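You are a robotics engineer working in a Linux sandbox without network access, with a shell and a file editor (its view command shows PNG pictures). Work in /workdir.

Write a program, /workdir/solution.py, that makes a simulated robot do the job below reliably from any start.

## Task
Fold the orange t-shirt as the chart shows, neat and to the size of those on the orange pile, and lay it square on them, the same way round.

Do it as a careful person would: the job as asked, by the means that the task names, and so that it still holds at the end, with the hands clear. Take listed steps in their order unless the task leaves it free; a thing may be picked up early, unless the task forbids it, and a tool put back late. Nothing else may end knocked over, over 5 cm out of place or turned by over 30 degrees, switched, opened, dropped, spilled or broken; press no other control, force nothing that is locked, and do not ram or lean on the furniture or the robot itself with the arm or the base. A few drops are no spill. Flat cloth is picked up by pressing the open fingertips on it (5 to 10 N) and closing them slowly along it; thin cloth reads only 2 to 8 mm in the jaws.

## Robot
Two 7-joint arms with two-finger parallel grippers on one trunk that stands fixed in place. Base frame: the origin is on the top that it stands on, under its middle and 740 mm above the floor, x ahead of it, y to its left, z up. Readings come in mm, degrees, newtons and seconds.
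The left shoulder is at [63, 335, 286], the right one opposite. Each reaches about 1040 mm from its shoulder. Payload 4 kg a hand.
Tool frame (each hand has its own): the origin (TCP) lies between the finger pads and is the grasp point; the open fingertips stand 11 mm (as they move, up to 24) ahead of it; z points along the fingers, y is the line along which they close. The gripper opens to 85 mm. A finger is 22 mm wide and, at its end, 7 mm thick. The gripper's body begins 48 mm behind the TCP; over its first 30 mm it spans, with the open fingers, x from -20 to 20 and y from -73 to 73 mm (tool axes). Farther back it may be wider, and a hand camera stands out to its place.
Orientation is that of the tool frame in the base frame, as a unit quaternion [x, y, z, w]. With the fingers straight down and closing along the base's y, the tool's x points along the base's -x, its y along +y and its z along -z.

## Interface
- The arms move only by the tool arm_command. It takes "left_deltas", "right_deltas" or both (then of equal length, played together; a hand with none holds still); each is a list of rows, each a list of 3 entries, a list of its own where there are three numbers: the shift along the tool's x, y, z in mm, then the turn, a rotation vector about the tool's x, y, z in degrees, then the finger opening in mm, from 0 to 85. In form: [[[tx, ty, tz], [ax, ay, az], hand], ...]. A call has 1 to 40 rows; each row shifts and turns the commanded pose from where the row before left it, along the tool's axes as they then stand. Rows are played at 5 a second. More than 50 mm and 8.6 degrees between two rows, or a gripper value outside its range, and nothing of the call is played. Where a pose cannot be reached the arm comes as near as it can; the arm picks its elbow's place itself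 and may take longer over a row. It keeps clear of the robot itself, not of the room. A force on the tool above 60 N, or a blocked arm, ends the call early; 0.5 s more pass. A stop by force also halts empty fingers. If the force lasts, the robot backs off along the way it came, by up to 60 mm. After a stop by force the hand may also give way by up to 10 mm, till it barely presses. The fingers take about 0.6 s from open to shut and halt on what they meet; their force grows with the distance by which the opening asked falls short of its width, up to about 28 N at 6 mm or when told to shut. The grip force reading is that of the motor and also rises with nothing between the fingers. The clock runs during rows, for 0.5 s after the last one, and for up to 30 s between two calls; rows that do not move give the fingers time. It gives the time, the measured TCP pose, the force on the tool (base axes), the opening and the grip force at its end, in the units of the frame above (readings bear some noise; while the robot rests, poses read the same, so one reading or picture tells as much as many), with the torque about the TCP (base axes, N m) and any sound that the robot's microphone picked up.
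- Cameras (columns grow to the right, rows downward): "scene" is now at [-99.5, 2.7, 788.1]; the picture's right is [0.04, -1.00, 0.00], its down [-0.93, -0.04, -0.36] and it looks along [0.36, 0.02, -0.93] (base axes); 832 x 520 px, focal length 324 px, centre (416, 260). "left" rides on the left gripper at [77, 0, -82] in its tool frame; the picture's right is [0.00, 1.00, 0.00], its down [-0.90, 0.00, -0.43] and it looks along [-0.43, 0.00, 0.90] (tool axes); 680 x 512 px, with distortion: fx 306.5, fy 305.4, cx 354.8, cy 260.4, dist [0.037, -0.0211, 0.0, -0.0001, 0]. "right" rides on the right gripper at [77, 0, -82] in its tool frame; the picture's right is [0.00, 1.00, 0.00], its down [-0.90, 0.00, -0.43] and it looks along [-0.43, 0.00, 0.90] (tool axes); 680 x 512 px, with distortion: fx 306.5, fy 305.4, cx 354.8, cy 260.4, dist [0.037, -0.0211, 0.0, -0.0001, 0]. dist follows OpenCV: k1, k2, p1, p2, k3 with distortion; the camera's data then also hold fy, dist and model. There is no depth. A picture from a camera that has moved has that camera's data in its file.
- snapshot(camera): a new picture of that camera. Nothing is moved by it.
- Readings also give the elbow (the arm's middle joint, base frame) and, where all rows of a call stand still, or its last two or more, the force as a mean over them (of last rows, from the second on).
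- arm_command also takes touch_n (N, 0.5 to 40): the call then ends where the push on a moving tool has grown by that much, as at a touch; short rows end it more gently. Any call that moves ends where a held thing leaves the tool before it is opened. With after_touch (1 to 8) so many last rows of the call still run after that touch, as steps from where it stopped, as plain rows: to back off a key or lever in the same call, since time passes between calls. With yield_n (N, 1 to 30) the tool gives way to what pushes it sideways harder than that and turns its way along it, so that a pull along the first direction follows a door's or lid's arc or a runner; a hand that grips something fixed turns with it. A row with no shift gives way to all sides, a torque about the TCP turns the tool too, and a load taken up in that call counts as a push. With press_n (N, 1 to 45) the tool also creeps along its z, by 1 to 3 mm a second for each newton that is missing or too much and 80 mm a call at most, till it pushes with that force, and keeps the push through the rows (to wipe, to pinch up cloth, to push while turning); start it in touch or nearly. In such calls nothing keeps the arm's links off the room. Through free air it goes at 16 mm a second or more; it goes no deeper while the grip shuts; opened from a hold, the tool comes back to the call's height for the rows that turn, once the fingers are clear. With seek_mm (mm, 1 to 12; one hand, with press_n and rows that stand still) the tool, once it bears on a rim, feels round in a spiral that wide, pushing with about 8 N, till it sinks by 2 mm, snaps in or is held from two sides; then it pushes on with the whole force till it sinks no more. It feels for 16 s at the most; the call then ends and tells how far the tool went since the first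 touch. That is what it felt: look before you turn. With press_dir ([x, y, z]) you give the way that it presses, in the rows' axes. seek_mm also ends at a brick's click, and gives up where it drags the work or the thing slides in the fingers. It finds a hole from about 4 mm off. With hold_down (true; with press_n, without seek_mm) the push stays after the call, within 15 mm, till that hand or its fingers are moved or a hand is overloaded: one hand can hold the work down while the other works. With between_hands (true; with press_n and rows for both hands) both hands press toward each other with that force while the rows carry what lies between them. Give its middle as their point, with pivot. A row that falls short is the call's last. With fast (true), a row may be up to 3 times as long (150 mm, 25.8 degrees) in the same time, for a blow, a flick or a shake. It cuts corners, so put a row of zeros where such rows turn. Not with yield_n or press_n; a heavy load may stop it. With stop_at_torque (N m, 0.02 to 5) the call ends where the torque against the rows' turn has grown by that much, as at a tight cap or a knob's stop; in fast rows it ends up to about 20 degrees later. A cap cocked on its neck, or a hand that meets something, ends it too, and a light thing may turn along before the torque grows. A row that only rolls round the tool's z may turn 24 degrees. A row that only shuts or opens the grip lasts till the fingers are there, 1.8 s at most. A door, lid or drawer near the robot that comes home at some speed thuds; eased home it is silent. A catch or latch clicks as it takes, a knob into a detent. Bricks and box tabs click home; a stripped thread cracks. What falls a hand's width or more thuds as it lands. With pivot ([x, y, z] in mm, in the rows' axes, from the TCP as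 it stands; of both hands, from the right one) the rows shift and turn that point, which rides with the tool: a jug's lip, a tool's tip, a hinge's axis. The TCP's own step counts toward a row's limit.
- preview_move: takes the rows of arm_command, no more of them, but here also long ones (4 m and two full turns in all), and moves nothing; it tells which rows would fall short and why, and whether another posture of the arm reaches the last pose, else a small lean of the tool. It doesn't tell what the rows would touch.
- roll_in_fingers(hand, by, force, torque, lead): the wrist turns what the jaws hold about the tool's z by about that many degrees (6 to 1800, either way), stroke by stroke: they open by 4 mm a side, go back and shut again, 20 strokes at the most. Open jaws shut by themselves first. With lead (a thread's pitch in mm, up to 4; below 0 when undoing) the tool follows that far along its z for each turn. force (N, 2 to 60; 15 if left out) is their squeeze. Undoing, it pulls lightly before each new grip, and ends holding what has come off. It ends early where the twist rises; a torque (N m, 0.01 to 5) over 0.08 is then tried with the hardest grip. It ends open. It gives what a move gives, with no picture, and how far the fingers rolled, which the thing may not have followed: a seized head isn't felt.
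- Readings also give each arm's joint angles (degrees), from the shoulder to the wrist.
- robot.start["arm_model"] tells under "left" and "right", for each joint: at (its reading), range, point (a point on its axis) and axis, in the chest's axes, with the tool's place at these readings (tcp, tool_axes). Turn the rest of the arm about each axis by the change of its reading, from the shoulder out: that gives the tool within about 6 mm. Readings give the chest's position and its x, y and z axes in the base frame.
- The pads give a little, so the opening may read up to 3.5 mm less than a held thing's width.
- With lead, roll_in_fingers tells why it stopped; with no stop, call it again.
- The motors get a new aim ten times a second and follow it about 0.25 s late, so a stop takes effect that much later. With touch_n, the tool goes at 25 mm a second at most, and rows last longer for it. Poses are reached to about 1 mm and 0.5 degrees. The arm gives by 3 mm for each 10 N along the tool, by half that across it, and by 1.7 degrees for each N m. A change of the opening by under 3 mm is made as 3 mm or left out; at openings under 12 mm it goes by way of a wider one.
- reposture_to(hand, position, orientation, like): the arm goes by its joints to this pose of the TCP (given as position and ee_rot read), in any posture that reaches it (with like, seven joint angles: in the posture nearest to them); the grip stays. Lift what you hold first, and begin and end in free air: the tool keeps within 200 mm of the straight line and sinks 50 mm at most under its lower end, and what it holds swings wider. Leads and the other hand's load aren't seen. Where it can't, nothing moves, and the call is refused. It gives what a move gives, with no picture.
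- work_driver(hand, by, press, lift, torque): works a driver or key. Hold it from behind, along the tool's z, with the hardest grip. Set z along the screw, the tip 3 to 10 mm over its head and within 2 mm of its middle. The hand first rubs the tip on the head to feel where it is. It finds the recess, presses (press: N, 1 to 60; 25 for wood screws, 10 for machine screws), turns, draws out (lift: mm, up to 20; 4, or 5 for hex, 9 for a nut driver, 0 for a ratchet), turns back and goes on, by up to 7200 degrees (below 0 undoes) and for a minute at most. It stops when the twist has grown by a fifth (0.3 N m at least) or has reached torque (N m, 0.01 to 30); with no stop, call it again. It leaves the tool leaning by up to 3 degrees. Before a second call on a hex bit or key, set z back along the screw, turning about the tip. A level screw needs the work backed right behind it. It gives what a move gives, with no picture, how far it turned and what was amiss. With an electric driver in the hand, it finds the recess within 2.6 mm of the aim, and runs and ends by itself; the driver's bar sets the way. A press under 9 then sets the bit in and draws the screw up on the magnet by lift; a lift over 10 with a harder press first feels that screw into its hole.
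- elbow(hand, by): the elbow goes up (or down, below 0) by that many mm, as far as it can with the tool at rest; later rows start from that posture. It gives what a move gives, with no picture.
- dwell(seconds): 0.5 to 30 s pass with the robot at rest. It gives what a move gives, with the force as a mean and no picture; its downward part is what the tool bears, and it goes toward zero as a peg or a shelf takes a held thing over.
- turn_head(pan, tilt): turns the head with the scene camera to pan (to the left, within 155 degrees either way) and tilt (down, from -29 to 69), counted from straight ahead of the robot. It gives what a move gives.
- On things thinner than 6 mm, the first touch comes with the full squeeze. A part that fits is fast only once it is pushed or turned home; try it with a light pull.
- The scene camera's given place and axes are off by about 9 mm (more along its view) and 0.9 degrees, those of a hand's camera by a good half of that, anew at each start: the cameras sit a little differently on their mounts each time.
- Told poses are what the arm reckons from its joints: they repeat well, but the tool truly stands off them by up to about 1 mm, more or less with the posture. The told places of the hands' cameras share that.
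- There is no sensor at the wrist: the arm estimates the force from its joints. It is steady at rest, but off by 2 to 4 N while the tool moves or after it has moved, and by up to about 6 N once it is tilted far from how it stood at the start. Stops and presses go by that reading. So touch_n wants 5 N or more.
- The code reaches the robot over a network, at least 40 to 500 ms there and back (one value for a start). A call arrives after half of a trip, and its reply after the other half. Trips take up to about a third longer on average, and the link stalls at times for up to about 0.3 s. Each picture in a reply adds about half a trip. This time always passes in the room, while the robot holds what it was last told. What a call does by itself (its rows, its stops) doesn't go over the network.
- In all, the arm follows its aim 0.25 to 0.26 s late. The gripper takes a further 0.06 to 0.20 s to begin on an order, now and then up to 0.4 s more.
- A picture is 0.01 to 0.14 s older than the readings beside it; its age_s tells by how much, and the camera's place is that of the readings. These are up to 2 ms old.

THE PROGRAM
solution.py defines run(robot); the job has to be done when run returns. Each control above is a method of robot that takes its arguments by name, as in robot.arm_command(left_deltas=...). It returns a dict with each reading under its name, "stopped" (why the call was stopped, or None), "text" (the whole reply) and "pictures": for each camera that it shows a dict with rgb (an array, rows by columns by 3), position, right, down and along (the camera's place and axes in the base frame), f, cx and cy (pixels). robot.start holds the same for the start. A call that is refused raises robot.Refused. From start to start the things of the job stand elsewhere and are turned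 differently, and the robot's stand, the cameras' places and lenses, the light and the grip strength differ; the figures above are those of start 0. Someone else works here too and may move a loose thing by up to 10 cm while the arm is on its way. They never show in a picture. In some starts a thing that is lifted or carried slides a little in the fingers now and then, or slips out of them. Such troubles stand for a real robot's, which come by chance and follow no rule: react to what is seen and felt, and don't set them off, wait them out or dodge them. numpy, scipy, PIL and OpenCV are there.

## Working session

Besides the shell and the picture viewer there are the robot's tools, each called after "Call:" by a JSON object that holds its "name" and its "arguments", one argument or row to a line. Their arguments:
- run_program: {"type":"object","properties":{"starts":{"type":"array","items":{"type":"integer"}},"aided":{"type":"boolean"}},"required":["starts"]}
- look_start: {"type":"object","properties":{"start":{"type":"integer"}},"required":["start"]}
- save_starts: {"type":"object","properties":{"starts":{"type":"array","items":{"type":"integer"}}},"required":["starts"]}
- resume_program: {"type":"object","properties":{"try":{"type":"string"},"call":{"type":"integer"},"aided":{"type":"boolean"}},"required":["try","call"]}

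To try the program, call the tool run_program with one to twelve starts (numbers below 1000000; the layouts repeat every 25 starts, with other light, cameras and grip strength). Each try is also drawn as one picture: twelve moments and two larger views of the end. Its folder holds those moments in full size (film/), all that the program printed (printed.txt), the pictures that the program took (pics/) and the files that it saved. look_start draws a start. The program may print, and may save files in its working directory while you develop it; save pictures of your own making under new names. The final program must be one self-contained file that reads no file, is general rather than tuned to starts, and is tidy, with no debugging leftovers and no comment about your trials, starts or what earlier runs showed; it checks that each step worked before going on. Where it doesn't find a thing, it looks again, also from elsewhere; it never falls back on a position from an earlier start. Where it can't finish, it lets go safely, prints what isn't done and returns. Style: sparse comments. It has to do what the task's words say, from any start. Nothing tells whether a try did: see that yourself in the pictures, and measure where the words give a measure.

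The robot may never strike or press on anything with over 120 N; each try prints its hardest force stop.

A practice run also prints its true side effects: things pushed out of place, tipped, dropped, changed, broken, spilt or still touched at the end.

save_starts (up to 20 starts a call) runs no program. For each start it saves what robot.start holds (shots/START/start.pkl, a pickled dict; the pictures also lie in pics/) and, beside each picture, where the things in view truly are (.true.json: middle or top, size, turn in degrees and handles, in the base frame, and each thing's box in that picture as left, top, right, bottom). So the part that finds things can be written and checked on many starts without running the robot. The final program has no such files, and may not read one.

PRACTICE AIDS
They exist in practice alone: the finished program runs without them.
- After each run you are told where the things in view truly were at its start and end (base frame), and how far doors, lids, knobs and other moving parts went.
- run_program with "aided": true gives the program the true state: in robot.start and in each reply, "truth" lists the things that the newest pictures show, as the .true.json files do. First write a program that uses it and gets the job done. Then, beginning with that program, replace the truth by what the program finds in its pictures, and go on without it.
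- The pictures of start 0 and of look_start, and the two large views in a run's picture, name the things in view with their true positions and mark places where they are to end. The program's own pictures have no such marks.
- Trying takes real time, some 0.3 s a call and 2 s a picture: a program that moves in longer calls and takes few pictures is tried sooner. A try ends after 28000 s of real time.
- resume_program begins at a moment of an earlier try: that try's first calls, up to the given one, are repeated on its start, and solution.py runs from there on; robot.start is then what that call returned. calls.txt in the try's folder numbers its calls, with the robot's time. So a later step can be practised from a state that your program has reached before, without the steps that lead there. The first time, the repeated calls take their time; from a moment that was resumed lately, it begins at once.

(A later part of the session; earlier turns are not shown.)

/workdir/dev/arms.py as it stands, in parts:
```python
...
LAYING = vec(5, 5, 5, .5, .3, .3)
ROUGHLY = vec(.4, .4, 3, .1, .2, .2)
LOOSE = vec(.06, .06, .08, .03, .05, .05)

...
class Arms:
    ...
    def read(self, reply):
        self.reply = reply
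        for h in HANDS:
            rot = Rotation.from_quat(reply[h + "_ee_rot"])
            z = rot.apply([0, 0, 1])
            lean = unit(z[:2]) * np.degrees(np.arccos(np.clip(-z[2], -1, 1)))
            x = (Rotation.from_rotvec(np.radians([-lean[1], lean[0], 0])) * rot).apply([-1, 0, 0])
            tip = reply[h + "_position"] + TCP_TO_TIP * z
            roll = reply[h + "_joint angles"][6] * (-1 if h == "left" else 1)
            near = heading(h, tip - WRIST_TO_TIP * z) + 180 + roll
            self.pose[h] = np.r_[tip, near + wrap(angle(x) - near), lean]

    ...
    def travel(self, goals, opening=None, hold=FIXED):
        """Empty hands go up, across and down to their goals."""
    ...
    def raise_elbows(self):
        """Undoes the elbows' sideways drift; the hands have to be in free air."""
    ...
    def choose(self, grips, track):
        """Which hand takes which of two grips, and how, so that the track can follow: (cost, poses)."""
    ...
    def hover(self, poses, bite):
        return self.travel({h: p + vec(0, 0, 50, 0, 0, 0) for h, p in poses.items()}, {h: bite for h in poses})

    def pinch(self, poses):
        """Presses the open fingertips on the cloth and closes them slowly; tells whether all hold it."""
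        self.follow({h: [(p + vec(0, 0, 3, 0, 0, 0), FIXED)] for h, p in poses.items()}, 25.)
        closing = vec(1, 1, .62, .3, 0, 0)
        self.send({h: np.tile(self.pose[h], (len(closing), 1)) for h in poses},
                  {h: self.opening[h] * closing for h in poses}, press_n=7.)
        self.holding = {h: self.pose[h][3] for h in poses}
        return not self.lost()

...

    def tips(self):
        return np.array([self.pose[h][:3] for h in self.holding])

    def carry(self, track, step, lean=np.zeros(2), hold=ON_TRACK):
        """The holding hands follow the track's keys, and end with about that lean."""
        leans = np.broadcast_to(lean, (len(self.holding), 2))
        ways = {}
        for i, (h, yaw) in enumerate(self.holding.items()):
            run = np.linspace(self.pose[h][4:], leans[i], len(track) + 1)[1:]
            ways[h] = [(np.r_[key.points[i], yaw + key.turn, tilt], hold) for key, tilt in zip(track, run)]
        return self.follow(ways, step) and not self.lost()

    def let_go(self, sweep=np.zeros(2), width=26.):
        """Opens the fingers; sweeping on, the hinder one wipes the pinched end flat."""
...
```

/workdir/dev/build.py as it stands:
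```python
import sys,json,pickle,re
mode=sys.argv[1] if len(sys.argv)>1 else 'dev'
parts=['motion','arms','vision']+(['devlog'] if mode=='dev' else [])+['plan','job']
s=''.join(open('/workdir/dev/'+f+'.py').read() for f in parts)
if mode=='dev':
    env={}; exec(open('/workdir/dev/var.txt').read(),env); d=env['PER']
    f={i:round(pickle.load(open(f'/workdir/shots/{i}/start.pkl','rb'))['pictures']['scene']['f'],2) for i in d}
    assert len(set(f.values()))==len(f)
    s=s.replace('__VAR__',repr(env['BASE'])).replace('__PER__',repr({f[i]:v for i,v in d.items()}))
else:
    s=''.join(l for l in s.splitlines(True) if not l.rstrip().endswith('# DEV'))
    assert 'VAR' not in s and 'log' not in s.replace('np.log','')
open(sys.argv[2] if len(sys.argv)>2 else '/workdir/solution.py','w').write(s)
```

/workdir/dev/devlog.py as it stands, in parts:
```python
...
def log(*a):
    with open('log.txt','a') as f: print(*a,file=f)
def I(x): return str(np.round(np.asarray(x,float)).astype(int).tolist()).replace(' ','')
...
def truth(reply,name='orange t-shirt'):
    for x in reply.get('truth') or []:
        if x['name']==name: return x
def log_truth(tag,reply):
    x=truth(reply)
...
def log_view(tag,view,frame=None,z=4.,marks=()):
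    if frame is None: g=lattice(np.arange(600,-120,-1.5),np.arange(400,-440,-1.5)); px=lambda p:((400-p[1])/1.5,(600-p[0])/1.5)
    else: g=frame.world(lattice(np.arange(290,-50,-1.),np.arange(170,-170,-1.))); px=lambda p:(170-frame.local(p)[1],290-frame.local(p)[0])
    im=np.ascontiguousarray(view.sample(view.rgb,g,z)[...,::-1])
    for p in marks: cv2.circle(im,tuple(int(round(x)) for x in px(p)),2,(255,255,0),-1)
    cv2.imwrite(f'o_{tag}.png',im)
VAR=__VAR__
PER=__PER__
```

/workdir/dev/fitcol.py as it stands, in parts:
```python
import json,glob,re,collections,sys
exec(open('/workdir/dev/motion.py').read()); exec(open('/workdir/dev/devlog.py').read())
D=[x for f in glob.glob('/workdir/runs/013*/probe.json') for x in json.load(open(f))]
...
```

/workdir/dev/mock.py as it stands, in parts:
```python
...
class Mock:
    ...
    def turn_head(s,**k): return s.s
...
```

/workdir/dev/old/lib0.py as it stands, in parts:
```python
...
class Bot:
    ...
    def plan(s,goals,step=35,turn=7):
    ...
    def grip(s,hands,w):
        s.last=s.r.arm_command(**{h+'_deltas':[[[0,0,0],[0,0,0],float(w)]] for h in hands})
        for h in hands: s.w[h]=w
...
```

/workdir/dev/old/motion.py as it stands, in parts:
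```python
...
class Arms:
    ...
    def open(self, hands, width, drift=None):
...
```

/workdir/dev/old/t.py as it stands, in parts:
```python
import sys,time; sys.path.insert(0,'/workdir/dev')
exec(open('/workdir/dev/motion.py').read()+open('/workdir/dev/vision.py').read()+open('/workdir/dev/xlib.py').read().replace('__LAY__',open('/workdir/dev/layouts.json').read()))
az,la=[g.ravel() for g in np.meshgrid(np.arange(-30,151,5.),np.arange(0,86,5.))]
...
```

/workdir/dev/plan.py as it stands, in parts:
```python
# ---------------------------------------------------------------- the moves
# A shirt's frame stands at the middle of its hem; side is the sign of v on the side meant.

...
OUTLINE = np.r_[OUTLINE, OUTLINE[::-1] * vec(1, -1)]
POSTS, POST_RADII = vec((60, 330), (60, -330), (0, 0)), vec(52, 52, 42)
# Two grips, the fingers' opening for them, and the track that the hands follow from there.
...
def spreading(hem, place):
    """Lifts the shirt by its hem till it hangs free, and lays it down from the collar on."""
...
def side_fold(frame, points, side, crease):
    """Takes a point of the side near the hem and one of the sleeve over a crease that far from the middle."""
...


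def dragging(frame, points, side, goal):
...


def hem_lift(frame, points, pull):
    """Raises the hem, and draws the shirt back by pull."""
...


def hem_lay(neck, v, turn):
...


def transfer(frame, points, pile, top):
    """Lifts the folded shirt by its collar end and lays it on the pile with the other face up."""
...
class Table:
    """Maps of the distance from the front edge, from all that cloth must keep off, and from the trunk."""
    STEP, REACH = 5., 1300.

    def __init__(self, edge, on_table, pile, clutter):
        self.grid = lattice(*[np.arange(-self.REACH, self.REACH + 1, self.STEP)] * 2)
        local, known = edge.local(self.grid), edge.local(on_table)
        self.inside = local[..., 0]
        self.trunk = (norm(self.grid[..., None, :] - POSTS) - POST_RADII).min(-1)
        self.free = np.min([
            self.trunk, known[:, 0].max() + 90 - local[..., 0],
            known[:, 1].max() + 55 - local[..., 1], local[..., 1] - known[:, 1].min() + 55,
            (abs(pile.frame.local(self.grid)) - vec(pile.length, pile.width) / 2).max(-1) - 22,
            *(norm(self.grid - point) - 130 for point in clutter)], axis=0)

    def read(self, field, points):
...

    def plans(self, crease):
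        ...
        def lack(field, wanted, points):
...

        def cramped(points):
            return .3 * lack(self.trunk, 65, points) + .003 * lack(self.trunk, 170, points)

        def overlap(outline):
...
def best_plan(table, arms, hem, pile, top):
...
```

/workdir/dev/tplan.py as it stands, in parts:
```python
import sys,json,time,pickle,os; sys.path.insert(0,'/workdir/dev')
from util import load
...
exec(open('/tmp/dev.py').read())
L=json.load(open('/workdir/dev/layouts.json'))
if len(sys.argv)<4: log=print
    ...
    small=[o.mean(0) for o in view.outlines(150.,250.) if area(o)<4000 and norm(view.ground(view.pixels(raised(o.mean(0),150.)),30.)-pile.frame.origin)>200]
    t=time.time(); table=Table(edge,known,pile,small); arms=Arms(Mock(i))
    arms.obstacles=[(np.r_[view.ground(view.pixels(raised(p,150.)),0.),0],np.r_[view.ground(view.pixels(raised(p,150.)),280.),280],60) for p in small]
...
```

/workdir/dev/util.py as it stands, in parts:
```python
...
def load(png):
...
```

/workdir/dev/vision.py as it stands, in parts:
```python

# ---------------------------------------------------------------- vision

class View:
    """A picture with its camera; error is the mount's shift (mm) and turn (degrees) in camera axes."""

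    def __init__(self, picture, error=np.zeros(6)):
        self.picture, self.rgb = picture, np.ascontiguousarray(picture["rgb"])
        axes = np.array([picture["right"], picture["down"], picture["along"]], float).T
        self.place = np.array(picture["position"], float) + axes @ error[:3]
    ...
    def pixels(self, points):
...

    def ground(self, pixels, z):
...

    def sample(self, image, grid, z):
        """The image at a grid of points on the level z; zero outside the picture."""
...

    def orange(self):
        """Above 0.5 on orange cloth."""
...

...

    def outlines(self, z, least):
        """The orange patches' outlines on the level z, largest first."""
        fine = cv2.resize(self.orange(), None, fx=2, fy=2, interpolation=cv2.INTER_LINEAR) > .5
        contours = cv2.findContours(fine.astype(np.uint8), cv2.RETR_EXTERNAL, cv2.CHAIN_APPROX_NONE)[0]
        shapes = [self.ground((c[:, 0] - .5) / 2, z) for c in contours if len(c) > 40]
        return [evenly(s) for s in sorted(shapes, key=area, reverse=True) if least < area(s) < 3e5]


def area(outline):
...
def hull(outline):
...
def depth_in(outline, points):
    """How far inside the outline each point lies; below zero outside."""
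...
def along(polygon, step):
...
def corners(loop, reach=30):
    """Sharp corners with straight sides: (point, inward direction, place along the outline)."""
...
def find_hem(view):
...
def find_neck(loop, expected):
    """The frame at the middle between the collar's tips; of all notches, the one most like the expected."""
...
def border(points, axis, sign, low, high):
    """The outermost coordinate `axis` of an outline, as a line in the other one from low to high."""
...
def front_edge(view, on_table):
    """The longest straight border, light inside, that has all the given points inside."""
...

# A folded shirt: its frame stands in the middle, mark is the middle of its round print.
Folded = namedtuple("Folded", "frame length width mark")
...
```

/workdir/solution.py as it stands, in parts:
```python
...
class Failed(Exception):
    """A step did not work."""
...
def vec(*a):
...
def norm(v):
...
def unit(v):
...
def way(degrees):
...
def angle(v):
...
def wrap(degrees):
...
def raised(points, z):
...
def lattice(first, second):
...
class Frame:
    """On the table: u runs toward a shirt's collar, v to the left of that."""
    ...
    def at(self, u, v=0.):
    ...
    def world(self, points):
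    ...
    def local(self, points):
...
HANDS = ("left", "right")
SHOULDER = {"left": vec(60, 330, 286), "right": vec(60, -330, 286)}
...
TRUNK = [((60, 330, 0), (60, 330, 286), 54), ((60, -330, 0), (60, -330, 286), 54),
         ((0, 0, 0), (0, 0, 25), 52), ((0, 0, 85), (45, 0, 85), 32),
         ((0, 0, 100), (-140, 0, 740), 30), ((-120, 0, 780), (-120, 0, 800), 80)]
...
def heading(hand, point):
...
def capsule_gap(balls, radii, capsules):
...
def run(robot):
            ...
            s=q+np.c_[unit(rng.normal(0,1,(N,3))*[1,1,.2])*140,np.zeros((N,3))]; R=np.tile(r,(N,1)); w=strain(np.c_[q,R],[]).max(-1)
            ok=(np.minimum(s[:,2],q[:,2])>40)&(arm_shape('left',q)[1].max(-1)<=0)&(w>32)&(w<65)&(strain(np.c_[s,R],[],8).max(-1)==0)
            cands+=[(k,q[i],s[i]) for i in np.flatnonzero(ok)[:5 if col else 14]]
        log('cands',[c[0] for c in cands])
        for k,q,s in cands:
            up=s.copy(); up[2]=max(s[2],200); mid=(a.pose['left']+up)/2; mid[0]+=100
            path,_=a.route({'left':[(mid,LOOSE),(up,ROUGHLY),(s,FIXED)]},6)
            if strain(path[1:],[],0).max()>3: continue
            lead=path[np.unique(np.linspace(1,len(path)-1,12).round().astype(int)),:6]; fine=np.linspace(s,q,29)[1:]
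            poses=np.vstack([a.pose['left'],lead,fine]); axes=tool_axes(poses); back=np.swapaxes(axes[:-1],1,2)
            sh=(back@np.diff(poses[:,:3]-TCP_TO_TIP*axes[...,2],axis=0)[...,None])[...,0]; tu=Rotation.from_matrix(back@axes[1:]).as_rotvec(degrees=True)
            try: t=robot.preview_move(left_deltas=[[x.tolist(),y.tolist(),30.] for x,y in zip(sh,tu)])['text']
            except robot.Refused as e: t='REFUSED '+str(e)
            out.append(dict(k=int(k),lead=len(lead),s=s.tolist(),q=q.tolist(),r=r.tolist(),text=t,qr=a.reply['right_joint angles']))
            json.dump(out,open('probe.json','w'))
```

View /workdir/pics/t.png

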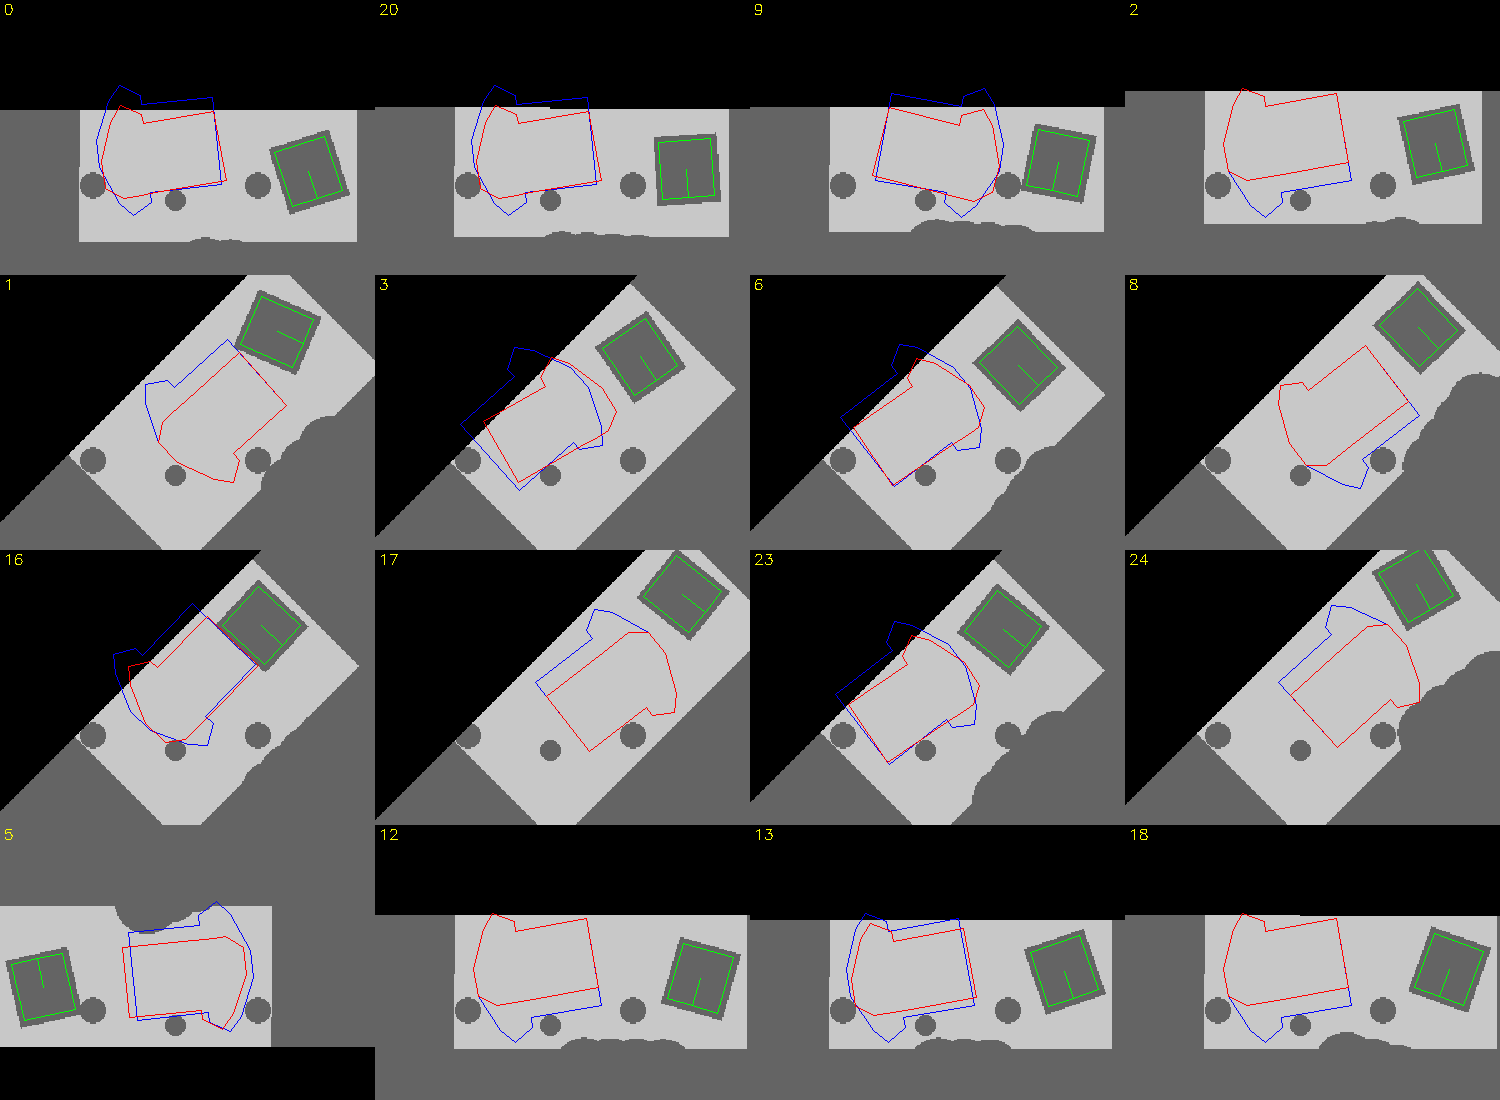

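```bash
cd /workdir && python3 - <<'E'
s=open('dev/plan.py').read()
s=s.replace('''    """Maps of the distance from the front edge, from all that cloth must keep off, and from the trunk."""''','''    """Maps of the distance from the front edge, the trunk, what the trunk hides, and all that is taken."""''')
s=s.replace("def __init__(self, edge, on_table, pile, clutter):","def __init__(self, edge, on_table, pile, clutter, eye):")
s=s.replace('''        self.free = np.min([
            self.trunk, known''','''        shadows = []
        for post in POSTS[:2]:
            u, v = np.moveaxis(Frame(post, angle(post - eye[:2])).local(self.grid), -1, 0)
            shadows.append(np.hypot(u.clip(None, 0), v) - (52 + .23 * u).clip(52, 110))
        self.seen = np.min([*shadows, np.hypot((self.grid[..., 0] - 70).clip(0), self.grid[..., 1]) - 38], axis=0)
        self.free = np.min([
            self.trunk, *shadows, known''')
s=s.replace(".max(-1) - 22,",".max(-1) - 30,")
s=s.replace('''            return .3 * lack(self.trunk, 65, points) + .003 * lack(self.trunk, 170, points)
''','''            hidden = lack(self.seen, 15, np.r_[points, vec((LENGTH, 55), (LENGTH - 15, 0), (LENGTH, -55))].round())
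            return .3 * lack(self.trunk, 65, points) + .003 * lack(self.trunk, 170, points) + .3 * hidden
'''.replace('.round()',''))
open('dev/plan.py','w').write(s)
s=open('dev/tplan.py').read()
s=s.replace("Table(edge,known,pile,small)","Table(edge,known,pile,small,view.place)")
open('dev/tplan.py','w').write(s)

s=open('dev/arms.py').read()
s=s.replace('''    def pinch(self, poses):''','''    def pinch(self, poses, grips):''')
s=s.replace('''        self.holding = {h: self.pose[h][3] for h in poses}
''','''        self.holding = {h: (self.pose[h][3], self.pose[h][:2] - grip.point[:2]) for h, grip in zip(poses, grips)}
''')
s=s.replace('''        for i, (h, yaw) in enumerate(self.holding.items()):
            run = np.linspace(self.pose[h][4:], leans[i], len(track) + 1)[1:]
            ways[h] = [(np.r_[key.points[i], yaw + key.turn, tilt], hold) for key, tilt in zip(track, run)]
''','''        for i, (h, (yaw, offset)) in enumerate(self.holding.items()):
            run = np.linspace(self.pose[h][4:], leans[i], len(track) + 1)[1:]
            ways[h] = [(np.r_[Frame(key.points[i], key.turn).at(*offset), key.points[i, 2], yaw + key.turn, tilt], hold)
                       for key, tilt in zip(track, run)]
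''')
s=s.replace('''    def tips(self):
        return np.array([self.pose[h][:3] for h in self.holding])

''','')
open('dev/arms.py','w').write(s)

s=open('dev/vision.py').read()
a=s.index('# A folded shirt: its frame'); 
s=s[:a]+'''def find_spread(loop, expected, side):
    """The spread shirt's frame, from its neck, its hem and the flank on a side that lies open."""
    neck = find_neck(loop, Frame(expected.at(LENGTH), expected.degrees))
    if neck is None:
        return None
    degrees = expected.degrees if abs(wrap(neck.degrees - expected.degrees)) < 15 else neck.degrees
    frame = Frame(neck.origin - LENGTH * way(degrees), degrees)
    for _ in range(3):
        points = frame.local(loop)
        origin = frame.at(border(points, 0, -1, -70, 70)(0), border(points, 1, side, 40, 240)(20) - side * HALF_WIDTH)
        frame = Frame(origin, angle(neck.origin - origin))
    return frame


def centre_line(loop, frame, low, high):
    """The frame moved onto the middle between the two flanks, as they run from low to high."""
    middle = sum(border(frame.local(loop), 1, side, low, high) for side in (-1, 1)) / 2
    return Frame(frame.at(0., middle(0)), frame.degrees + np.degrees(np.arctan(middle[1])))


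# A folded shirt: its frame stands in the middle, mark is the middle of its round print.
Folded = namedtuple("Folded", "frame length width mark")


def fit_box(loop, degrees):
    rim = along(hull(loop), 2.)
    box = Frame(rim.mean(0), degrees)
    for _ in range(2):
        ends = [border(box.local(rim), 0, sign, -70, 70) for sign in (-1, 1)]
        flanks = [border(box.local(rim), 1, sign, -80, 80) for sign in (-1, 1)]
        slant = np.degrees(np.arctan((sum(flanks)[1] - sum(ends)[1]) / 4))
        box = Frame(box.at(sum(ends)(0) / 2, sum(flanks)(0) / 2), box.degrees + slant)
    return Folded(box, (ends[1] - ends[0])(0), (flanks[1] - flanks[0])(0), None)


def find_print(view, rim, z):
    """The middle of the round print inside a convex outline."""
    grid = lattice(*[np.arange(low, high, 1.5) for low, high in zip(rim.min(0), rim.max(0))])
    inside = cv2.fillConvexPoly(np.zeros(grid.shape[:2], np.uint8), np.int32((rim - grid[0, 0]) / 1.5)[:, ::-1], 1)
    room = 1.5 * ndimage.distance_transform_edt(inside & (view.sample(view.orange(), grid, z) < .5))
    return grid[room > .7 * room.max()].mean(0) if 35 < room.max() < 65 else None


def find_pile(view, z, near):
    """The top shirt's print lies toward its fold end."""
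    for loop in sorted(view.outlines(z, 22000.), key=lambda o: norm(o.mean(0) - near)):
        rim = hull(loop)
        middle, sides, degrees = cv2.minAreaRect(rim.astype(np.float32))
        boxy = 160 < min(sides) and max(sides) < 320 and area(rim) > .86 * np.prod(sides)
        mark = find_print(view, rim, z) if boxy else None
        if mark is not None:
            return fit_box(loop, degrees + 90 * round(wrap(angle(middle - mark) - degrees) / 90))._replace(mark=mark)
    return None
'''
s=s.replace('''    def outlines(self, z, least):
        """The orange patches' outlines on the level z, largest first."""
        fine = cv2.resize(self.orange(), None, fx=2, fy=2, interpolation=cv2.INTER_LINEAR) > .5
''','''    def coloured(self):
        """Above 0.5 on anything of a strong colour."""
        rgb = cv2.GaussianBlur(self.rgb.astype(np.float32), (0, 0), 1.)
        return np.ptp(rgb, axis=-1) / (rgb.max(-1) + 30) * 1.15

    def blank(self, points):
        """Paints over what lies within these points' hull."""
        self.rgb = cv2.fillConvexPoly(self.rgb.copy(), np.int32(hull(self.pixels(points))), (90, 90, 90))

    def outlines(self, z, least, measure=orange):
        """The orange patches' outlines on the level z, largest first."""
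        fine = cv2.resize(measure(self), None, fx=2, fy=2, interpolation=cv2.INTER_LINEAR) > .5
''')
s=s.replace('''# ---------------------------------------------------------------- vision
''','''# ---------------------------------------------------------------- vision

# The flat shirt, in a frame at the middle of its hem; side is always the sign of v on the side meant.
LENGTH, HALF_WIDTH, SLEEVE = 480., 176., vec(365, 262)
OUTLINE = vec((0, HALF_WIDTH), (287, HALF_WIDTH), (287, 215), SLEEVE, (415, 205), (LENGTH, 55))
OUTLINE = np.r_[OUTLINE, OUTLINE[::-1] * vec(1, -1)]

''')
open('dev/vision.py','w').write(s)
s=open('dev/plan.py').read()
a=s.index("# A shirt's frame stands"); b=s.index('POSTS, POST_RADII')
s=s[:a]+'\n'+s[b:]
open('dev/plan.py','w').write(s)
E
cat > dev/job.py <<'E'


# ---------------------------------------------------------------- the job

class Job:
    def __init__(self, robot):
        self.robot, self.arms = robot, Arms(robot)
        self.errors = {camera: np.zeros(6) for camera in ("scene", *HANDS)}

    def look(self, camera):
        reply = self.robot.snapshot(camera=camera)
        self.last = reply  # DEV
        return View(reply["pictures"][camera], self.errors[camera])

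    def park(self, hands=HANDS):
        places = {h: vec(380, 1.45 * SHOULDER[h][1], 330) for h in hands}
        self.arms.travel({h: np.r_[p, heading(h, p) + 180, 0, 0] for h, p in places.items()}, hold=PARKED)
        self.arms.raise_elbows()

    def overhead(self, point, turn):
        """A picture by the measuring hand, turned that far from its easiest pose."""
        yaw = heading(self.hand, point) + 180 + turn
        pose = np.r_[point - 45 * way(yaw), 320, yaw, 0, 0]
        self.arms.travel({self.hand: pose}, {self.hand: 85.}, ROUGHLY)
        return self.look(self.hand)

    def find_shirt(self):
        for pan in (0, -35, 35):
            self.robot.turn_head(pan=pan, tilt=69)
            view = self.look("scene")
            hem = find_hem(view)
            edge = hem and front_edge(view, np.r_[POSTS, hull(hem.outline)])
            if edge:
                return view, hem, edge
        raise Failed("the loose shirt's hem and the table's edge were not found")

    def view_pile(self, scene, hem, edge):
        """Tries the other orange patches, of which the trunk may hide much; returns two opposite views."""
        patches = [p for p in scene.outlines(30., 1200.) if depth_in(hem.outline, p.mean(0)) < -20]
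        patches.sort(key=lambda p: -area(p) / max(edge.local(p.mean(0))[0], 200))
        while patches:
            near = [norm(p.mean(0) - patches[0].mean(0)) < 230 for p in patches]
            guess = vec(*cv2.minEnclosingCircle(np.vstack([p for p, k in zip(patches, near) if k]).astype(np.float32))[0])
            patches = [p for p, k in zip(patches, near) if not k]
            self.hand = min(HANDS, key=lambda h: norm(guess - SHOULDER[h][:2]))
            views = []
            for turn in (-90, 90, -60, 120):
                view = self.overhead(guess, turn)
                pile = find_pile(view, 35., guess)
                if pile:
                    views.append((view, view.pixels(raised(pile.mark, 35.))))
                    guess = pile.frame.origin
                if len(views) == 2:
                    return views
                if not views and turn > 0:
                    break
            self.park()
        raise Failed("the pile was not found")

    def view_hem(self, hem):
        middle = hem.corners.mean(0)
        square = angle(hem.corners[1] - hem.corners[0]) - 90 - heading(self.hand, middle)
        turn, views = np.clip(square % 180, 45, 135), []
        for turn in (turn, turn - 180, 100, -100):
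            view = self.overhead(middle, turn)
            seen = find_hem(view)
            if seen and norm(seen.corners - hem.corners).max() < 70:
                views.append((view, view.pixels(raised(seen.corners, 3.))))
            if len(views) == 2:
                return views
        raise Failed("the hem's corners were not seen from above")

    def survey(self):
        """Finds the things and corrects the cameras: opposite views have to agree with each other."""
        self.park()
        scene, hem, edge = self.find_shirt()
        piles, hems = self.view_pile(scene, hem, edge), self.view_hem(hem)

        def place(views, error, z):
            return np.array([View(view.picture, error).ground(pixels, z) for view, pixels in views])

        def misfit(x):
            gaps = [np.diff(place(views, x[:6], z), axis=0).ravel() for views, z in ((hems, 3.), (piles, x[6]))]
            return np.r_[np.concatenate(gaps) / 1.5, (x - vec(0, 0, 0, 0, 0, 0, 40)) / vec(4, 4, 5, .4, .4, .4, 20)]

        fit = least_squares(misfit, vec(0, 0, 0, 0, 0, 0, 40)).x
        self.errors[self.hand], self.top = fit[:6], fit[6]
        mark, exact = place(piles, fit[:6], self.top).mean(0), place(hems, fit[:6], 3.).mean(0)
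        boxes = [find_pile(View(view.picture, fit[:6]), self.top - 8, mark) for view, _ in piles]
        a, b = (box.frame for box in boxes)
        frame = Frame((a.origin + b.origin) / 2, angle(a.u + b.u))
        self.pile = Folded(frame, *np.mean([(box.length, box.width) for box in boxes], axis=0), mark)

        seen = [(scene, scene.pixels(raised(hem.corners, 3.)))]
        self.errors["scene"] = least_squares(
            lambda e: np.r_[(place(seen, e, 3.) - exact).ravel() / 1.5, e / vec(7, 7, 12, .7, .7, .7)], np.zeros(6)).x
        scene = View(scene.picture, self.errors["scene"])
        self.hem = find_hem(scene)
        on_table = np.r_[POSTS, hull(self.hem.outline), self.pile_corners(0.)[:, :2]]
        self.edge = front_edge(scene, on_table) or edge
        clutter = self.clutter(scene)
        self.table = Table(self.edge, on_table, self.pile, clutter, scene.place)
        log_survey(self, scene, piles, hems, exact, clutter)  # DEV
        self.plan = best_plan(self.table, self.arms, self.hem, self.pile, self.top)

    def pile_corners(self, z, margin=0.):
        half = vec(self.pile.length, self.pile.width) / 2 + margin
        return raised(self.pile.frame.world(half * vec((1, 1), (1, -1), (-1, -1), (-1, 1))), z)

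    def clutter(self, scene):
        """Other coloured things, the chart's drawings among them, may stand anywhere along their rays."""
        points = []
        for patch in scene.outlines(150., 150., View.coloured):
            pixel = scene.pixels(raised(patch.mean(0), 150.))
            foot, head = (raised(scene.ground(pixel, z), z) for z in (0., 280.))
            known = depth_in(self.hem.outline, foot[:2]) > -40 or norm(foot[:2] - self.pile.frame.origin) < 230
            if area(patch) < 8000 and not known and self.edge.local(foot)[0] > 0 and norm(patch.mean(0)) < 800:
                points.append(patch.mean(0))
                if capsule_gap(head[None], np.zeros(1), self.arms.obstacles + TRUNK).min() > 10:
                    self.arms.obstacles.append((foot, head, 60))
        return points

    def outline(self, near, tag):
        """The shirt's outline, bridged where the camera post hides it."""
        view = self.look("scene")
        log_truth(tag, self.last)  # DEV
        log_view(tag, view)  # DEV
        view.blank(np.r_[self.pile_corners(0., 14.), self.pile_corners(self.top, 14.)])
        loops = view.outlines(4., 12000.)
        if not loops:
            raise Failed("the shirt is not to be seen")
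        loop = min(loops, key=lambda o: norm(o.mean(0) - near))
        return along(loop[(abs(loop[:, 1]) > 42) | (loop[:, 0] > 112)], 2.)

    def take(self, move):
        cost, poses = self.arms.choose(move.grips, move.track)
        log('take', I(cost), {h: I(p) for h, p in poses.items()})  # DEV
        if not self.arms.hover(poses, move.bite):
            raise Failed("the hands could not get above the cloth")
        if not self.arms.pinch(poses, move.grips):
            raise Failed("the fingers missed the cloth")

    def carry(self, *track, **options):
        if not self.arms.carry(*track, **options):
            raise Failed("the cloth slipped or a hand fell short")

    def spread(self):
        move = spreading(self.hem, self.plan.first)
        self.take(move)
        self.carry(move.track, 36.)
        self.arms.let_go(width=36.)
        self.frame = self.plan.first

    def fold_side(self, side, crease, tag):
        self.park()
        loop = self.outline(self.frame.at(240), tag)
        found = find_spread(loop, self.frame, side)
        self.frame = frame = found or self.frame
        points = frame.local(loop)
        sleeve = points[(abs(points[:, 0] - 365) < 22) & (self.edge.local(loop)[:, 0] > 14)]
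        points = vec((20, border(points, 1, side, 20, 120)(20)), sleeve[(side * sleeve[:, 1]).argmax()])
        log('side', side, found is not None, I(frame.origin), I(frame.degrees), I(points))  # DEV
        move = side_fold(frame, points, side, crease)
        self.take(move)
        self.carry(move.track, 25., lean=22 * side * frame.v, hold=LAYING)
        self.arms.let_go(-40 * side * frame.v)

    def drag(self, side):
        self.park()
        points = self.frame.local(self.outline(self.frame.at(240), 'drag'))
        points = vec(*[(u, border(points, 1, side, u - 30, u + 30)(u)) for u in (50, 385)])
        log('drag', I(points))  # DEV
        move = dragging(self.frame, points, side, self.plan.second)
        self.take(move)
        self.carry(move.track, 22.)
        self.arms.let_go(width=36.)
        self.frame = self.plan.second

    def fold_hem(self):
        self.park()
        loop = self.outline(self.frame.at(240), 'strip')
        frame = centre_line(loop, self.frame, 20, 430)
        frame = Frame(frame.at(border(frame.local(loop), 0, -1, -70, 70)(0)), frame.degrees)
        points = frame.local(loop)
        log('strip', [I(border(points, 1, s, u - 30, u + 30)(u)) for s in (-1, 1) for u in (40, 160, 280, 410)])  # DEV
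        v = vec(*[border(points, 1, side, 10, 90)(20) - 24 * side for side in (-1, 1)])
        move = hem_lift(frame, np.c_[[border(points, 0, -1, at - 20, at + 20)(at) for at in v], v], self.plan.pull)
        expected = Frame(frame.at(LENGTH - self.plan.pull), frame.degrees)
        self.take(move._replace(track=move.track + hem_lay(expected, v, 0.)))
        self.carry(move.track, 22.)
        loop = self.outline(expected.at(-100), 'lift')
        seen = find_neck(loop, expected)
        neck = centre_line(loop, Frame((seen or expected).origin, frame.degrees), -170, -35)
        log('neck', seen is not None, I(expected.local(neck.origin)), I(expected.local((seen or expected).origin)), I(neck.degrees - frame.degrees))  # DEV
        neck = Frame(neck.at(-50) + 50 * frame.u, frame.degrees + np.clip(neck.degrees - frame.degrees, -8, 8) / 2)
        self.carry(hem_lay(neck, v - v.mean(), neck.degrees - frame.degrees), 25., lean=-22 * neck.u, hold=LAYING)
        self.arms.let_go(40 * neck.u)
        self.frame = Frame(neck.at(-120), neck.degrees)

    def stack(self):
        self.park([h for h in HANDS if h != self.hand])
        view = self.overhead(self.frame.origin, 0.)
        log_truth('pack', self.last)  # DEV
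        view.blank(np.r_[self.pile_corners(0., 14.), self.pile_corners(self.top, 14.)])
        loop = min(view.outlines(12., 25000.), key=lambda o: norm(o.mean(0) - self.frame.origin))
        box = fit_box(loop, self.frame.degrees)
        points = box.frame.local(loop)
        v = vec(*[border(points, 1, side, 20, 90)(85) - VAR['inset'] * side for side in (-1, 1)])
        points = np.c_[[border(points, 0, 1, at - 12, at + 12)(at) for at in v], v]
        log('pack', I(box.frame.origin), I(box.frame.degrees), I([box.length, box.width]), I(points))  # DEV
        log_view('pack', view, box.frame, 12., box.frame.world(points))  # DEV
        move, onward = transfer(box.frame, points, self.pile.frame, self.top), self.pile.frame.u
        self.take(move)
        self.carry(move.track[:-4], 30.)
        log_hang(self)  # DEV
        self.carry(move.track[-4:], 22., lean=-VAR['lean'] * onward, hold=LAYING)
        self.arms.let_go(VAR['sweep'] * onward)

    def inspect(self):
        self.park([h for h in HANDS if h != self.hand])
        view = self.overhead(self.pile.frame.origin, 0.)
        log_truth('end', self.last)  # DEV
        log_view('end', view, self.pile.frame, self.top + 18, self.pile_corners(0.))  # DEV
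        top = find_pile(view, self.top + 18, self.pile.frame.origin)
        log('end', top and (I(self.pile.frame.local(top.frame.origin)), I([top.length, top.width]), I(self.pile.frame.local(top.mark) - self.pile.frame.local(self.pile.mark))))  # DEV
        log_side(self)  # DEV
        self.park()

    def work(self):
        self.survey()
        side, first, second, _ = self.plan
        moved = norm(first.origin - second.origin) > 1
        self.spread()
        self.fold_side(side, self.pile.width / 2 + 7 * moved, 'flat')
        if moved:
            self.drag(side)
        self.fold_side(-side, self.pile.width / 2, 'half')
        self.fold_hem()
        self.stack()
        self.inspect()


def run(robot):
    VAR.update(PER.get(round(robot.start['pictures']['scene']['f'], 2), {})); log('VAR', VAR)  # DEV
    job = Job(robot)
    try:
        job.work()
    except (Failed, robot.Refused) as trouble:
        print("Not done:", trouble)
        log('FAILED', trouble)  # DEV
        job.arms.let_go(width=40.)
        job.park()
E
python3 - <<'E'
s=open('/workdir/dev/arms.py').read()
s=s.replace('''LOOSE = vec(.06''','''PARKED = vec(.3, .3, .3, .02, .1, .1)
LOOSE = vec(.06''')
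open('/workdir/dev/arms.py','w').write(s)
s=open('/workdir/dev/devlog.py').read()
s=s.replace("np.arange(290,-50,-1.),np.arange(170,-170,-1.))); px=lambda p:(170-frame.local(p)[1],290-frame.local(p)[0])","np.arange(170,-170,-1.),np.arange(170,-170,-1.))); px=lambda p:(170-frame.local(p)[1],170-frame.local(p)[0])")
s=s.replace("VAR=__VAR__",'''def log_survey(job,scene,piles,hems,exact,clutter):
    p=job.pile; log('survey hand',job.hand,np.round(job.errors[job.hand],1).tolist(),'scene',np.round(job.errors['scene'],1).tolist(),'top %.1f'%job.top,'pile',I(p.frame.origin),round(p.frame.degrees,1),I([p.length,p.width]),I(p.frame.local(p.mark)),'edge',I(job.edge.origin@job.edge.u),round(job.edge.degrees,1),'clutter',I(clutter),len(job.arms.obstacles))
    x=truth(job.robot.start)
    if x: log('   hem err',I(exact-np.array(x['own_corners'])[:2,:2]))
    x=truth(job.robot.start,'folded orange t-shirt')
    if x: T=Frame(x['centre'],x['yaw']+90); log('   pile err',I(T.local(p.frame.origin)),round(wrap(p.frame.degrees-T.degrees),1))
    log_view('start',scene,marks=list(exact)+list(clutter)+list(job.pile_corners(0.)))
    for i,(v,_) in enumerate(piles): log_view(f'pile{i}',View(v.picture,job.errors[job.hand]),p.frame,job.top-8,job.pile_corners(0.))
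def log_hang(job):
    for c in ('scene',job.hand): cv2.imwrite(f'o_hang_{c[0] if c=="scene" else "h"}.png',job.look(c).rgb[...,::-1])
def log_side(job):
    h=job.hand; p=job.pile.frame.origin; yaw=heading(h,p)+180+100; yaw+=wrap(job.pile.frame.degrees-yaw+45)%90-45
    job.arms.travel({h:np.r_[p-150*way(yaw),130,yaw,0,0]},{h:85.},ROUGHLY) if norm(p-150*way(yaw)-SHOULDER[h][:2])>200 else None
    cv2.imwrite('o_side.png',job.look(h).rgb[...,::-1])
VAR=__VAR__''')
open('/workdir/dev/devlog.py','w').write(s)
E
cat > dev/dry.py <<'E'
import sys,os,time,json,traceback
sys.path.insert(0,'/workdir/dev'); from mock import Mock
os.makedirs('/tmp/dry',exist_ok=True); os.chdir('/tmp/dry')
exec(open('/workdir/solution.py').read())
LAY=json.load(open('/workdir/dev/layouts.json'))
class Sim(Mock):
    def __init__(s,i):
        Mock.__init__(s,i); s.l=LAY[str(i%25)]; s.pile=Frame(s.l['pile'],s.l['pyaw']+90)
        hem=find_hem(View(s.start['pictures']['scene'])); c=np.array(s.l['hem'])
        s.shirt=Frame(c.mean(0),angle(c[1]-c[0])).world(Frame(hem.corners.mean(0),angle(hem.corners[1]-hem.corners[0])).local(hem.outline))
        sc=View(s.start['pictures']['scene']); s.icons=[o for o in sc.outlines(150.,150.) if area(o)<4000 and norm(sc.ground(sc.pixels(raised(o.mean(0),150.)),30.)-s.pile.origin)>220]
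    def snapshot(s,camera):
        p=dict(s.start['pictures'][camera])
        if camera=='scene':
            t=np.radians(69); p.update(position=[-100,0,788],right=[0,-1,0],down=[-np.sin(t),0,-np.cos(t)],along=[np.cos(t),0,-np.sin(t)])
        else:
            r=Rotation.from_quat(s.s[camera+'_ee_rot']); p.update(position=s.s[camera+'_position']+r.apply([77,0,-82]),right=r.apply([0,1,0]),down=r.apply(unit([-.9,0,-.43])),along=r.apply(unit([-.43,0,.9])))
        v=View(p); H,W=v.rgb.shape[:2]; g=v.ground(lattice(np.arange(W),np.arange(H)).transpose(1,0,2),0.)
        im=np.where((g@way(s.l['a'])<s.l['edge'])[...,None],200,110).astype(np.uint8).repeat(3,-1)
        def draw(o,z,c):
            q=v.pixels(raised(along(o,4.),z)); q=q[q[:,0]>-999]
            if len(q)>2: cv2.fillPoly(im,[np.int32(q*16)],c,cv2.LINE_AA,4)
        O=(200,80,35); draw(s.shirt,3,O); draw(s.pile.world([(115,103),(115,-103),(-115,-103),(-115,103)]),33,O); draw(s.pile.at(-43)+50*way(np.arange(0,360,10)),41,(230,230,230))
        for o in s.icons: draw(o,150,O)
        p['rgb']=im; return dict(s.s,pictures={camera:p})
FLAT=np.r_[OUTLINE[:6],[(464,0)],OUTLINE[6:]]
def hook(name,after):
    f=getattr(Job,name)
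    def g(self,*a,**k): r=f(self,*a,**k); after(self,self.robot,*a); return r
    setattr(Job,name,g)
def put(s,frame,loc): s.loc=along(loc,4.); s.fr=frame; s.shirt=frame.world(s.loc)
hook('spread',lambda j,s,*a:put(s,j.plan.first,FLAT))
hook('fold_side',lambda j,s,side,*a:put(s,s.fr,np.c_[s.loc[:,0],side*np.minimum(side*s.loc[:,1],104)]))
hook('drag',lambda j,s,*a:put(s,j.plan.second,s.loc))
hook('fold_hem',lambda j,s,*a:put(s,s.fr,np.c_[np.maximum(s.loc[:,0],240),s.loc[:,1]]))
_hl=hem_lift
def lifted(j,s,track,*a):
    if len(track)==3 and track[-1].points[0,2]==195: put(s,Frame(s.fr.at(-j.plan.pull),s.fr.degrees),s.loc)
hook('carry',lifted)
for i in sys.argv[1:]:
    open('log.txt','w').close(); t=time.time(); m=Sim(int(i))
    try: run(m)
    except Exception: traceback.print_exc()
    print('=====',i,'%.1f s'%(time.time()-t),'sim %.0f'%m.s['time'])
    L=open('log.txt').read().split('\n')
    print('\n'.join(l[:200] for l in L if len(sys.argv)==2 or 'strain' in l or 'FAIL' in l)+('' if len(sys.argv)==2 else '\n'+[l for l in L if 'BEST' in l][-1]))
E
python3 dev/build.py && python3 dev/dry.py 2 | cut -c1-190
```

```text
===== 2 6.1 s sim 136
VAR {'hem': -39, 'back': 20, 'zend': 22, 'deep': 2, 'bite': 48.0, 'inset': 22, 'lean': 22, 'sweep': 40}
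t=6.0 r=0  | l [380,479,330,205,0,0] e0/0 F[0,0,0] w85.0 | r [380,-478,330,155,0,0] e0/0 F[0,0,0] w85.0
t=9.8 r=0  | r [191,-573,320,38,0,0] e0/0 F[0,0,0] w85.0
t=15.2 r=0  | r [260,-516,320,218,0,0] e0/0 F[0,0,0] w85.0
t=19.0 r=0  | r [282,-192,320,340,0,0] e0/0 F[0,0,0] w85.0
t=24.4 r=0  | r [367,-223,320,160,0,0] e0/0 F[0,0,0] w85.0
survey hand right [0.2, 0.1, 0.0, -0.0, -0.0, -0.0] scene [0.2, -0.1, 1.5, 0.0, -0.0, 0.1] top 41.8 pile [225,-543] -167.0 [231,206] [-43,0] edge -437 179.9 clutter [[-198,-400],[-214,-297],
   hem err [[0,-3],[0,3]]
   pile err [0,0] 0.0
plan 1 [210,60] 100 [210,60] 100 120.0 100 [27,9,4,13,1] BEST
plan 1 [210,60] 100 [210,60] 100 30.0 100 [96] 
plan -1 [210,-60] 260 [210,-60] 260 120.0 107 [36,9,4] 
plan -1 [210,-60] 260 [210,-60] 260 30.0 107 [618] 
take 77 {'left': '[341,-70,3,170,0,0]', 'right': '[292,-341,4,170,-4,1]'}
t=28.0 r=4  | l [341,-70,53,170,0,0] e0/0 F[0,0,0] w40.0 | r [292,-341,54,170,-4,1] e0/0 F[0,0,0] w40.0
t=29.0 r=4  | l [341,-70,6,170,0,0] e0/0 F[0,0,0] w40.0 | r [292,-341,7,170,-4,1] e0/0 F[0,0,0] w40.0
t=30.8 r=4  | l [341,-70,6,170,0,0] e0/0 F[0,0,0] w3 | r [292,-341,7,170,-4,1] e0/0 F[0,0,0] w3
t=36.8 r=4  | l [463,221,490,121,7,1] e0/0 F[0,0,0] w3 | r [175,53,490,121,-5,8] e0/0 F[0,0,0] w3
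t=42.8 r=4  | l [414,-130,14,100,0,1] e0/0 F[0,0,0] w3 | r [83,-184,14,100,-8,-16] e0/0 F[0,0,0] w3
t=43.8 r=4  | l [414,-130,14,100,0,1] e0/0 F[0,0,0] w36.0 | r [83,-184,14,100,-8,-16] e0/0 F[0,0,0] w36.0
t=47.8 r=4  | l [380,478,330,205,0,0] e0/0 F[0,0,0] w36.0 | r [380,-478,330,155,0,0] e0/0 F[0,0,0] w36.0
## flat t=0 [[353, -46, 2], [296, -369, 2], [77, -212, 1], [79, -128, 1]] [113, -197, 35] top 105.0 c [[353, -46, 2], [67, -103, 28], [76, -231, 8], [380, -276, 3]]
side 1 True [252,-176] 100 [[20,176],[364,259]]
take 49 {'right': '[82,-196,7,270,0,-20]', 'left': '[-62,147,5,100,-1,8]'}
t=51.8 r=4  | l [-62,147,55,100,-1,8] e0/0 F[0,0,0] w36.0 | r [82,-196,57,270,0,-20] e0/0 F[0,0,0] w36.0
t=52.8 r=4  | l [-62,147,8,100,-1,8] e0/0 F[0,0,0] w36.0 | r [82,-196,10,270,0,-20] e0/0 F[0,0,0] w36.0
t=54.6 r=4  | r [82,-196,10,270,0,-20] e0/0 F[0,0,0] w3 | l [-62,147,8,100,-1,8] e0/0 F[0,0,0] w3
t=58.2 r=4  | l [197,193,20,100,-22,-4] e0/0 F[0,0,0] w3 | r [202,-175,20,270,-22,-4] e0/0 F[0,0,0] w3
t=59.2 r=4  | r [212,-173,20,270,-22,-4] e0/0 F[0,0,0] w26.0 | l [207,195,20,100,-22,-4] e0/0 F[0,0,0] w26.0
t=60.4 r=4  | l [247,202,20,100,-22,-4] e0/0 F[0,0,0] w26.0 | r [251,-166,20,270,-22,-4] e0/0 F[0,0,0] w26.0
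t=64.4 r=4  | l [380,478,330,205,0,0] e0/0 F[0,0,0] w26.0 | r [380,-478,330,155,0,0] e0/0 F[0,0,0] w26.0
## half t=0 [[353, -46, 2], [296, -369, 2], [77, -212, 1], [79, -128, 1]] [113, -197, 35] top 105.0 c [[353, -46, 2], [67, -103, 28], [76, -231, 8], [380, -276, 3]]
side -1 True [251,-176] 100 [[20,-176],[383,-241]]
take 4 {'right': '[415,-127,3,100,0,0]', 'left': '[417,241,3,280,0,0]'}
t=67.4 r=5  | l [417,241,53,280,0,0] e0/0 F[0,0,0] w36.0 | r [415,-127,53,100,0,0] e0/0 F[0,0,0] w36.0
t=68.4 r=5  | l [417,241,6,280,0,0] e0/0 F[0,0,0] w36.0 | r [415,-127,6,100,0,0] e0/0 F[0,0,0] w36.0
t=70.2 r=5  | r [415,-127,6,100,0,0] e0/0 F[0,0,0] w3 | l [417,241,6,280,0,0] e0/0 F[0,0,0] w3
t=73.4 r=5  | l [193,202,20,277,-3,11] e0/0 F[0,0,0] w3 | r [295,-148,20,100,12,0] e0/0 F[0,0,0] w3
t=74.4 r=5  | r [285,-150,20,100,12,0] e0/0 F[0,0,0] w26.0 | l [183,200,20,277,-3,11] e0/0 F[0,0,0] w26.0
t=75.6 r=5  | l [144,193,20,276,-7,13] e0/0 F[0,0,0] w26.0 | r [246,-156,20,100,8,-5] e0/0 F[0,0,0] w26.0
t=78.6 r=5  | l [380,478,330,205,0,0] e0/0 F[0,0,0] w26.0 | r [380,-478,330,155,0,0] e0/0 F[0,0,0] w26.0
## strip t=0 [[353, -46, 2], [296, -369, 2], [77, -212, 1], [79, -128, 1]] [113, -197, 35] top 105.0 c [[353, -46, 2], [67, -103, 28], [76, -231, 8], [380, -276, 3]]
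strip ['-104', '-104', '-104', '-104', '104', '104', '104', '104']
take 12 {'right': '[330,-155,6,190,0,0]', 'left': '[172,-183,6,10,0,0]'}
t=84.4 r=5  | l [172,-183,56,10,0,0] e0/0 F[0,0,0] w36.0 | r [330,-155,56,190,0,0] e0/0 F[0,0,0] w36.0
t=85.4 r=5  | l [172,-183,9,10,0,0] e0/0 F[0,0,0] w36.0 | r [330,-155,9,190,0,0] e0/0 F[0,0,0] w36.0
t=87.2 r=5  | r [330,-155,9,190,0,0] e0/0 F[0,0,0] w3 | l [172,-183,9,10,0,0] e0/0 F[0,0,0] w3
t=89.8 r=5  | l [170,-170,195,10,1,-2] e0/0 F[0,0,0] w3 | r [327,-142,195,190,0,1] e0/0 F[0,0,0] w3
## lift t=0 [[353, -46, 2], [296, -369, 2], [77, -212, 1], [79, -128, 1]] [113, -197, 35] top 105.0 c [[353, -46, 2], [67, -103, 28], [76, -231, 8], [380, -276, 3]]
neck True [-2,0] [-2,0] 0
t=93.6 r=5  | l [118,125,33,10,-1,4] e0/0 F[0,0,0] w3 | r [276,152,33,190,0,-16] e0/0 F[0,0,0] w3
t=94.6 r=5  | r [274,163,33,190,0,-16] e0/0 F[0,0,0] w26.0 | l [116,135,33,10,-1,4] e0/0 F[0,0,0] w26.0
   plan strain 7 row 1/4 L near at [114,144,33,10,0,7,272,172,33,190,-1,-15]
t=96.0 r=5  | l [109,173,33,10,1,14] e0/0 F[0,0,0] w26.0 | r [268,201,33,190,-4,-12] e0/0 F[0,0,0] w26.0
   plan strain 63 row 18/30 pair (4, 9) at [248,371,272,135,21,14,268,201,33,190,-4,-12]
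t=102.6 r=5  | l [380,479,330,224,10,0] e0/0 F[0,0,0] w26.0
t=105.2 r=5  | r [227,101,320,249,0,0] e0/0 F[0,0,0] w85.0
## pack t=0 [[353, -46, 2], [296, -369, 2], [77, -212, 1], [79, -128, 1]] [113, -197, 35] top 105.0 c [[353, -46, 2], [67, -103, 28], [76, -231, 8], [380, -276, 3]]
pack [211,62] 100 [235,204] [[107,-80],[107,80]]
take 111 {'right': '[263,168,12,190,-24,-4]', 'left': '[105,142,12,180,-20,0]'}
t=108.4 r=6  | l [105,142,62,180,-20,0] e0/0 F[0,0,0] w48.0 | r [263,168,62,190,-24,-4] e0/0 F[0,0,0] w48.0
t=109.4 r=6  | l [105,142,15,180,-20,0] e0/0 F[0,0,0] w48.0 | r [263,168,15,190,-24,-4] e0/0 F[0,0,0] w48.0
t=111.2 r=6  | r [263,168,15,190,-24,-4] e0/0 F[0,0,0] w3 | l [105,142,15,180,-20,0] e0/0 F[0,0,0] w3
t=118.2 r=6  | l [331,-426,287,93,10,-26] e0/0 F[0,0,0] w3 | r [365,-582,287,103,-1,0] e0/0 F[0,0,0] w3
t=122.0 r=6  | l [122,-474,64,93,-10,-19] e0/0 F[0,0,0] w3 | r [156,-631,64,103,23,5] e0/0 F[0,0,0] w3
t=123.0 r=6  | r [146,-633,64,103,23,5] e0/0 F[0,0,0] w26.0 | l [112,-477,64,93,-10,-19] e0/0 F[0,0,0] w26.0
t=124.4 r=6  | l [75,-485,64,93,-21,-21] e0/0 F[0,0,0] w26.0 | r [107,-642,64,103,23,5] e0/0 F[0,0,0] w26.0
t=129.8 r=6  | l [380,478,330,208,-1,0] e0/0 F[0,0,0] w26.0
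t=131.8 r=6  | r [253,-579,320,128,0,0] e0/0 F[0,0,0] w85.0
## end t=0 [[353, -46, 2], [296, -369, 2], [77, -212, 1], [79, -128, 1]] [113, -197, 35] top 105.0 c [[353, -46, 2], [67, -103, 28], [76, -231, 8], [380, -276, 3]]
end ('[-3,7]', '[215,193]', '[0,5]')
t=134.2 r=6  | r [371,-509,130,193,0,0] e0/0 F[0,0,0] w85.0
t=135.8 r=6  | l [380,478,330,205,0,0] e0/0 F[0,0,0] w26.0 | r [380,-478,330,155,0,0] e0/0 F[0,0,0] w85.0
```

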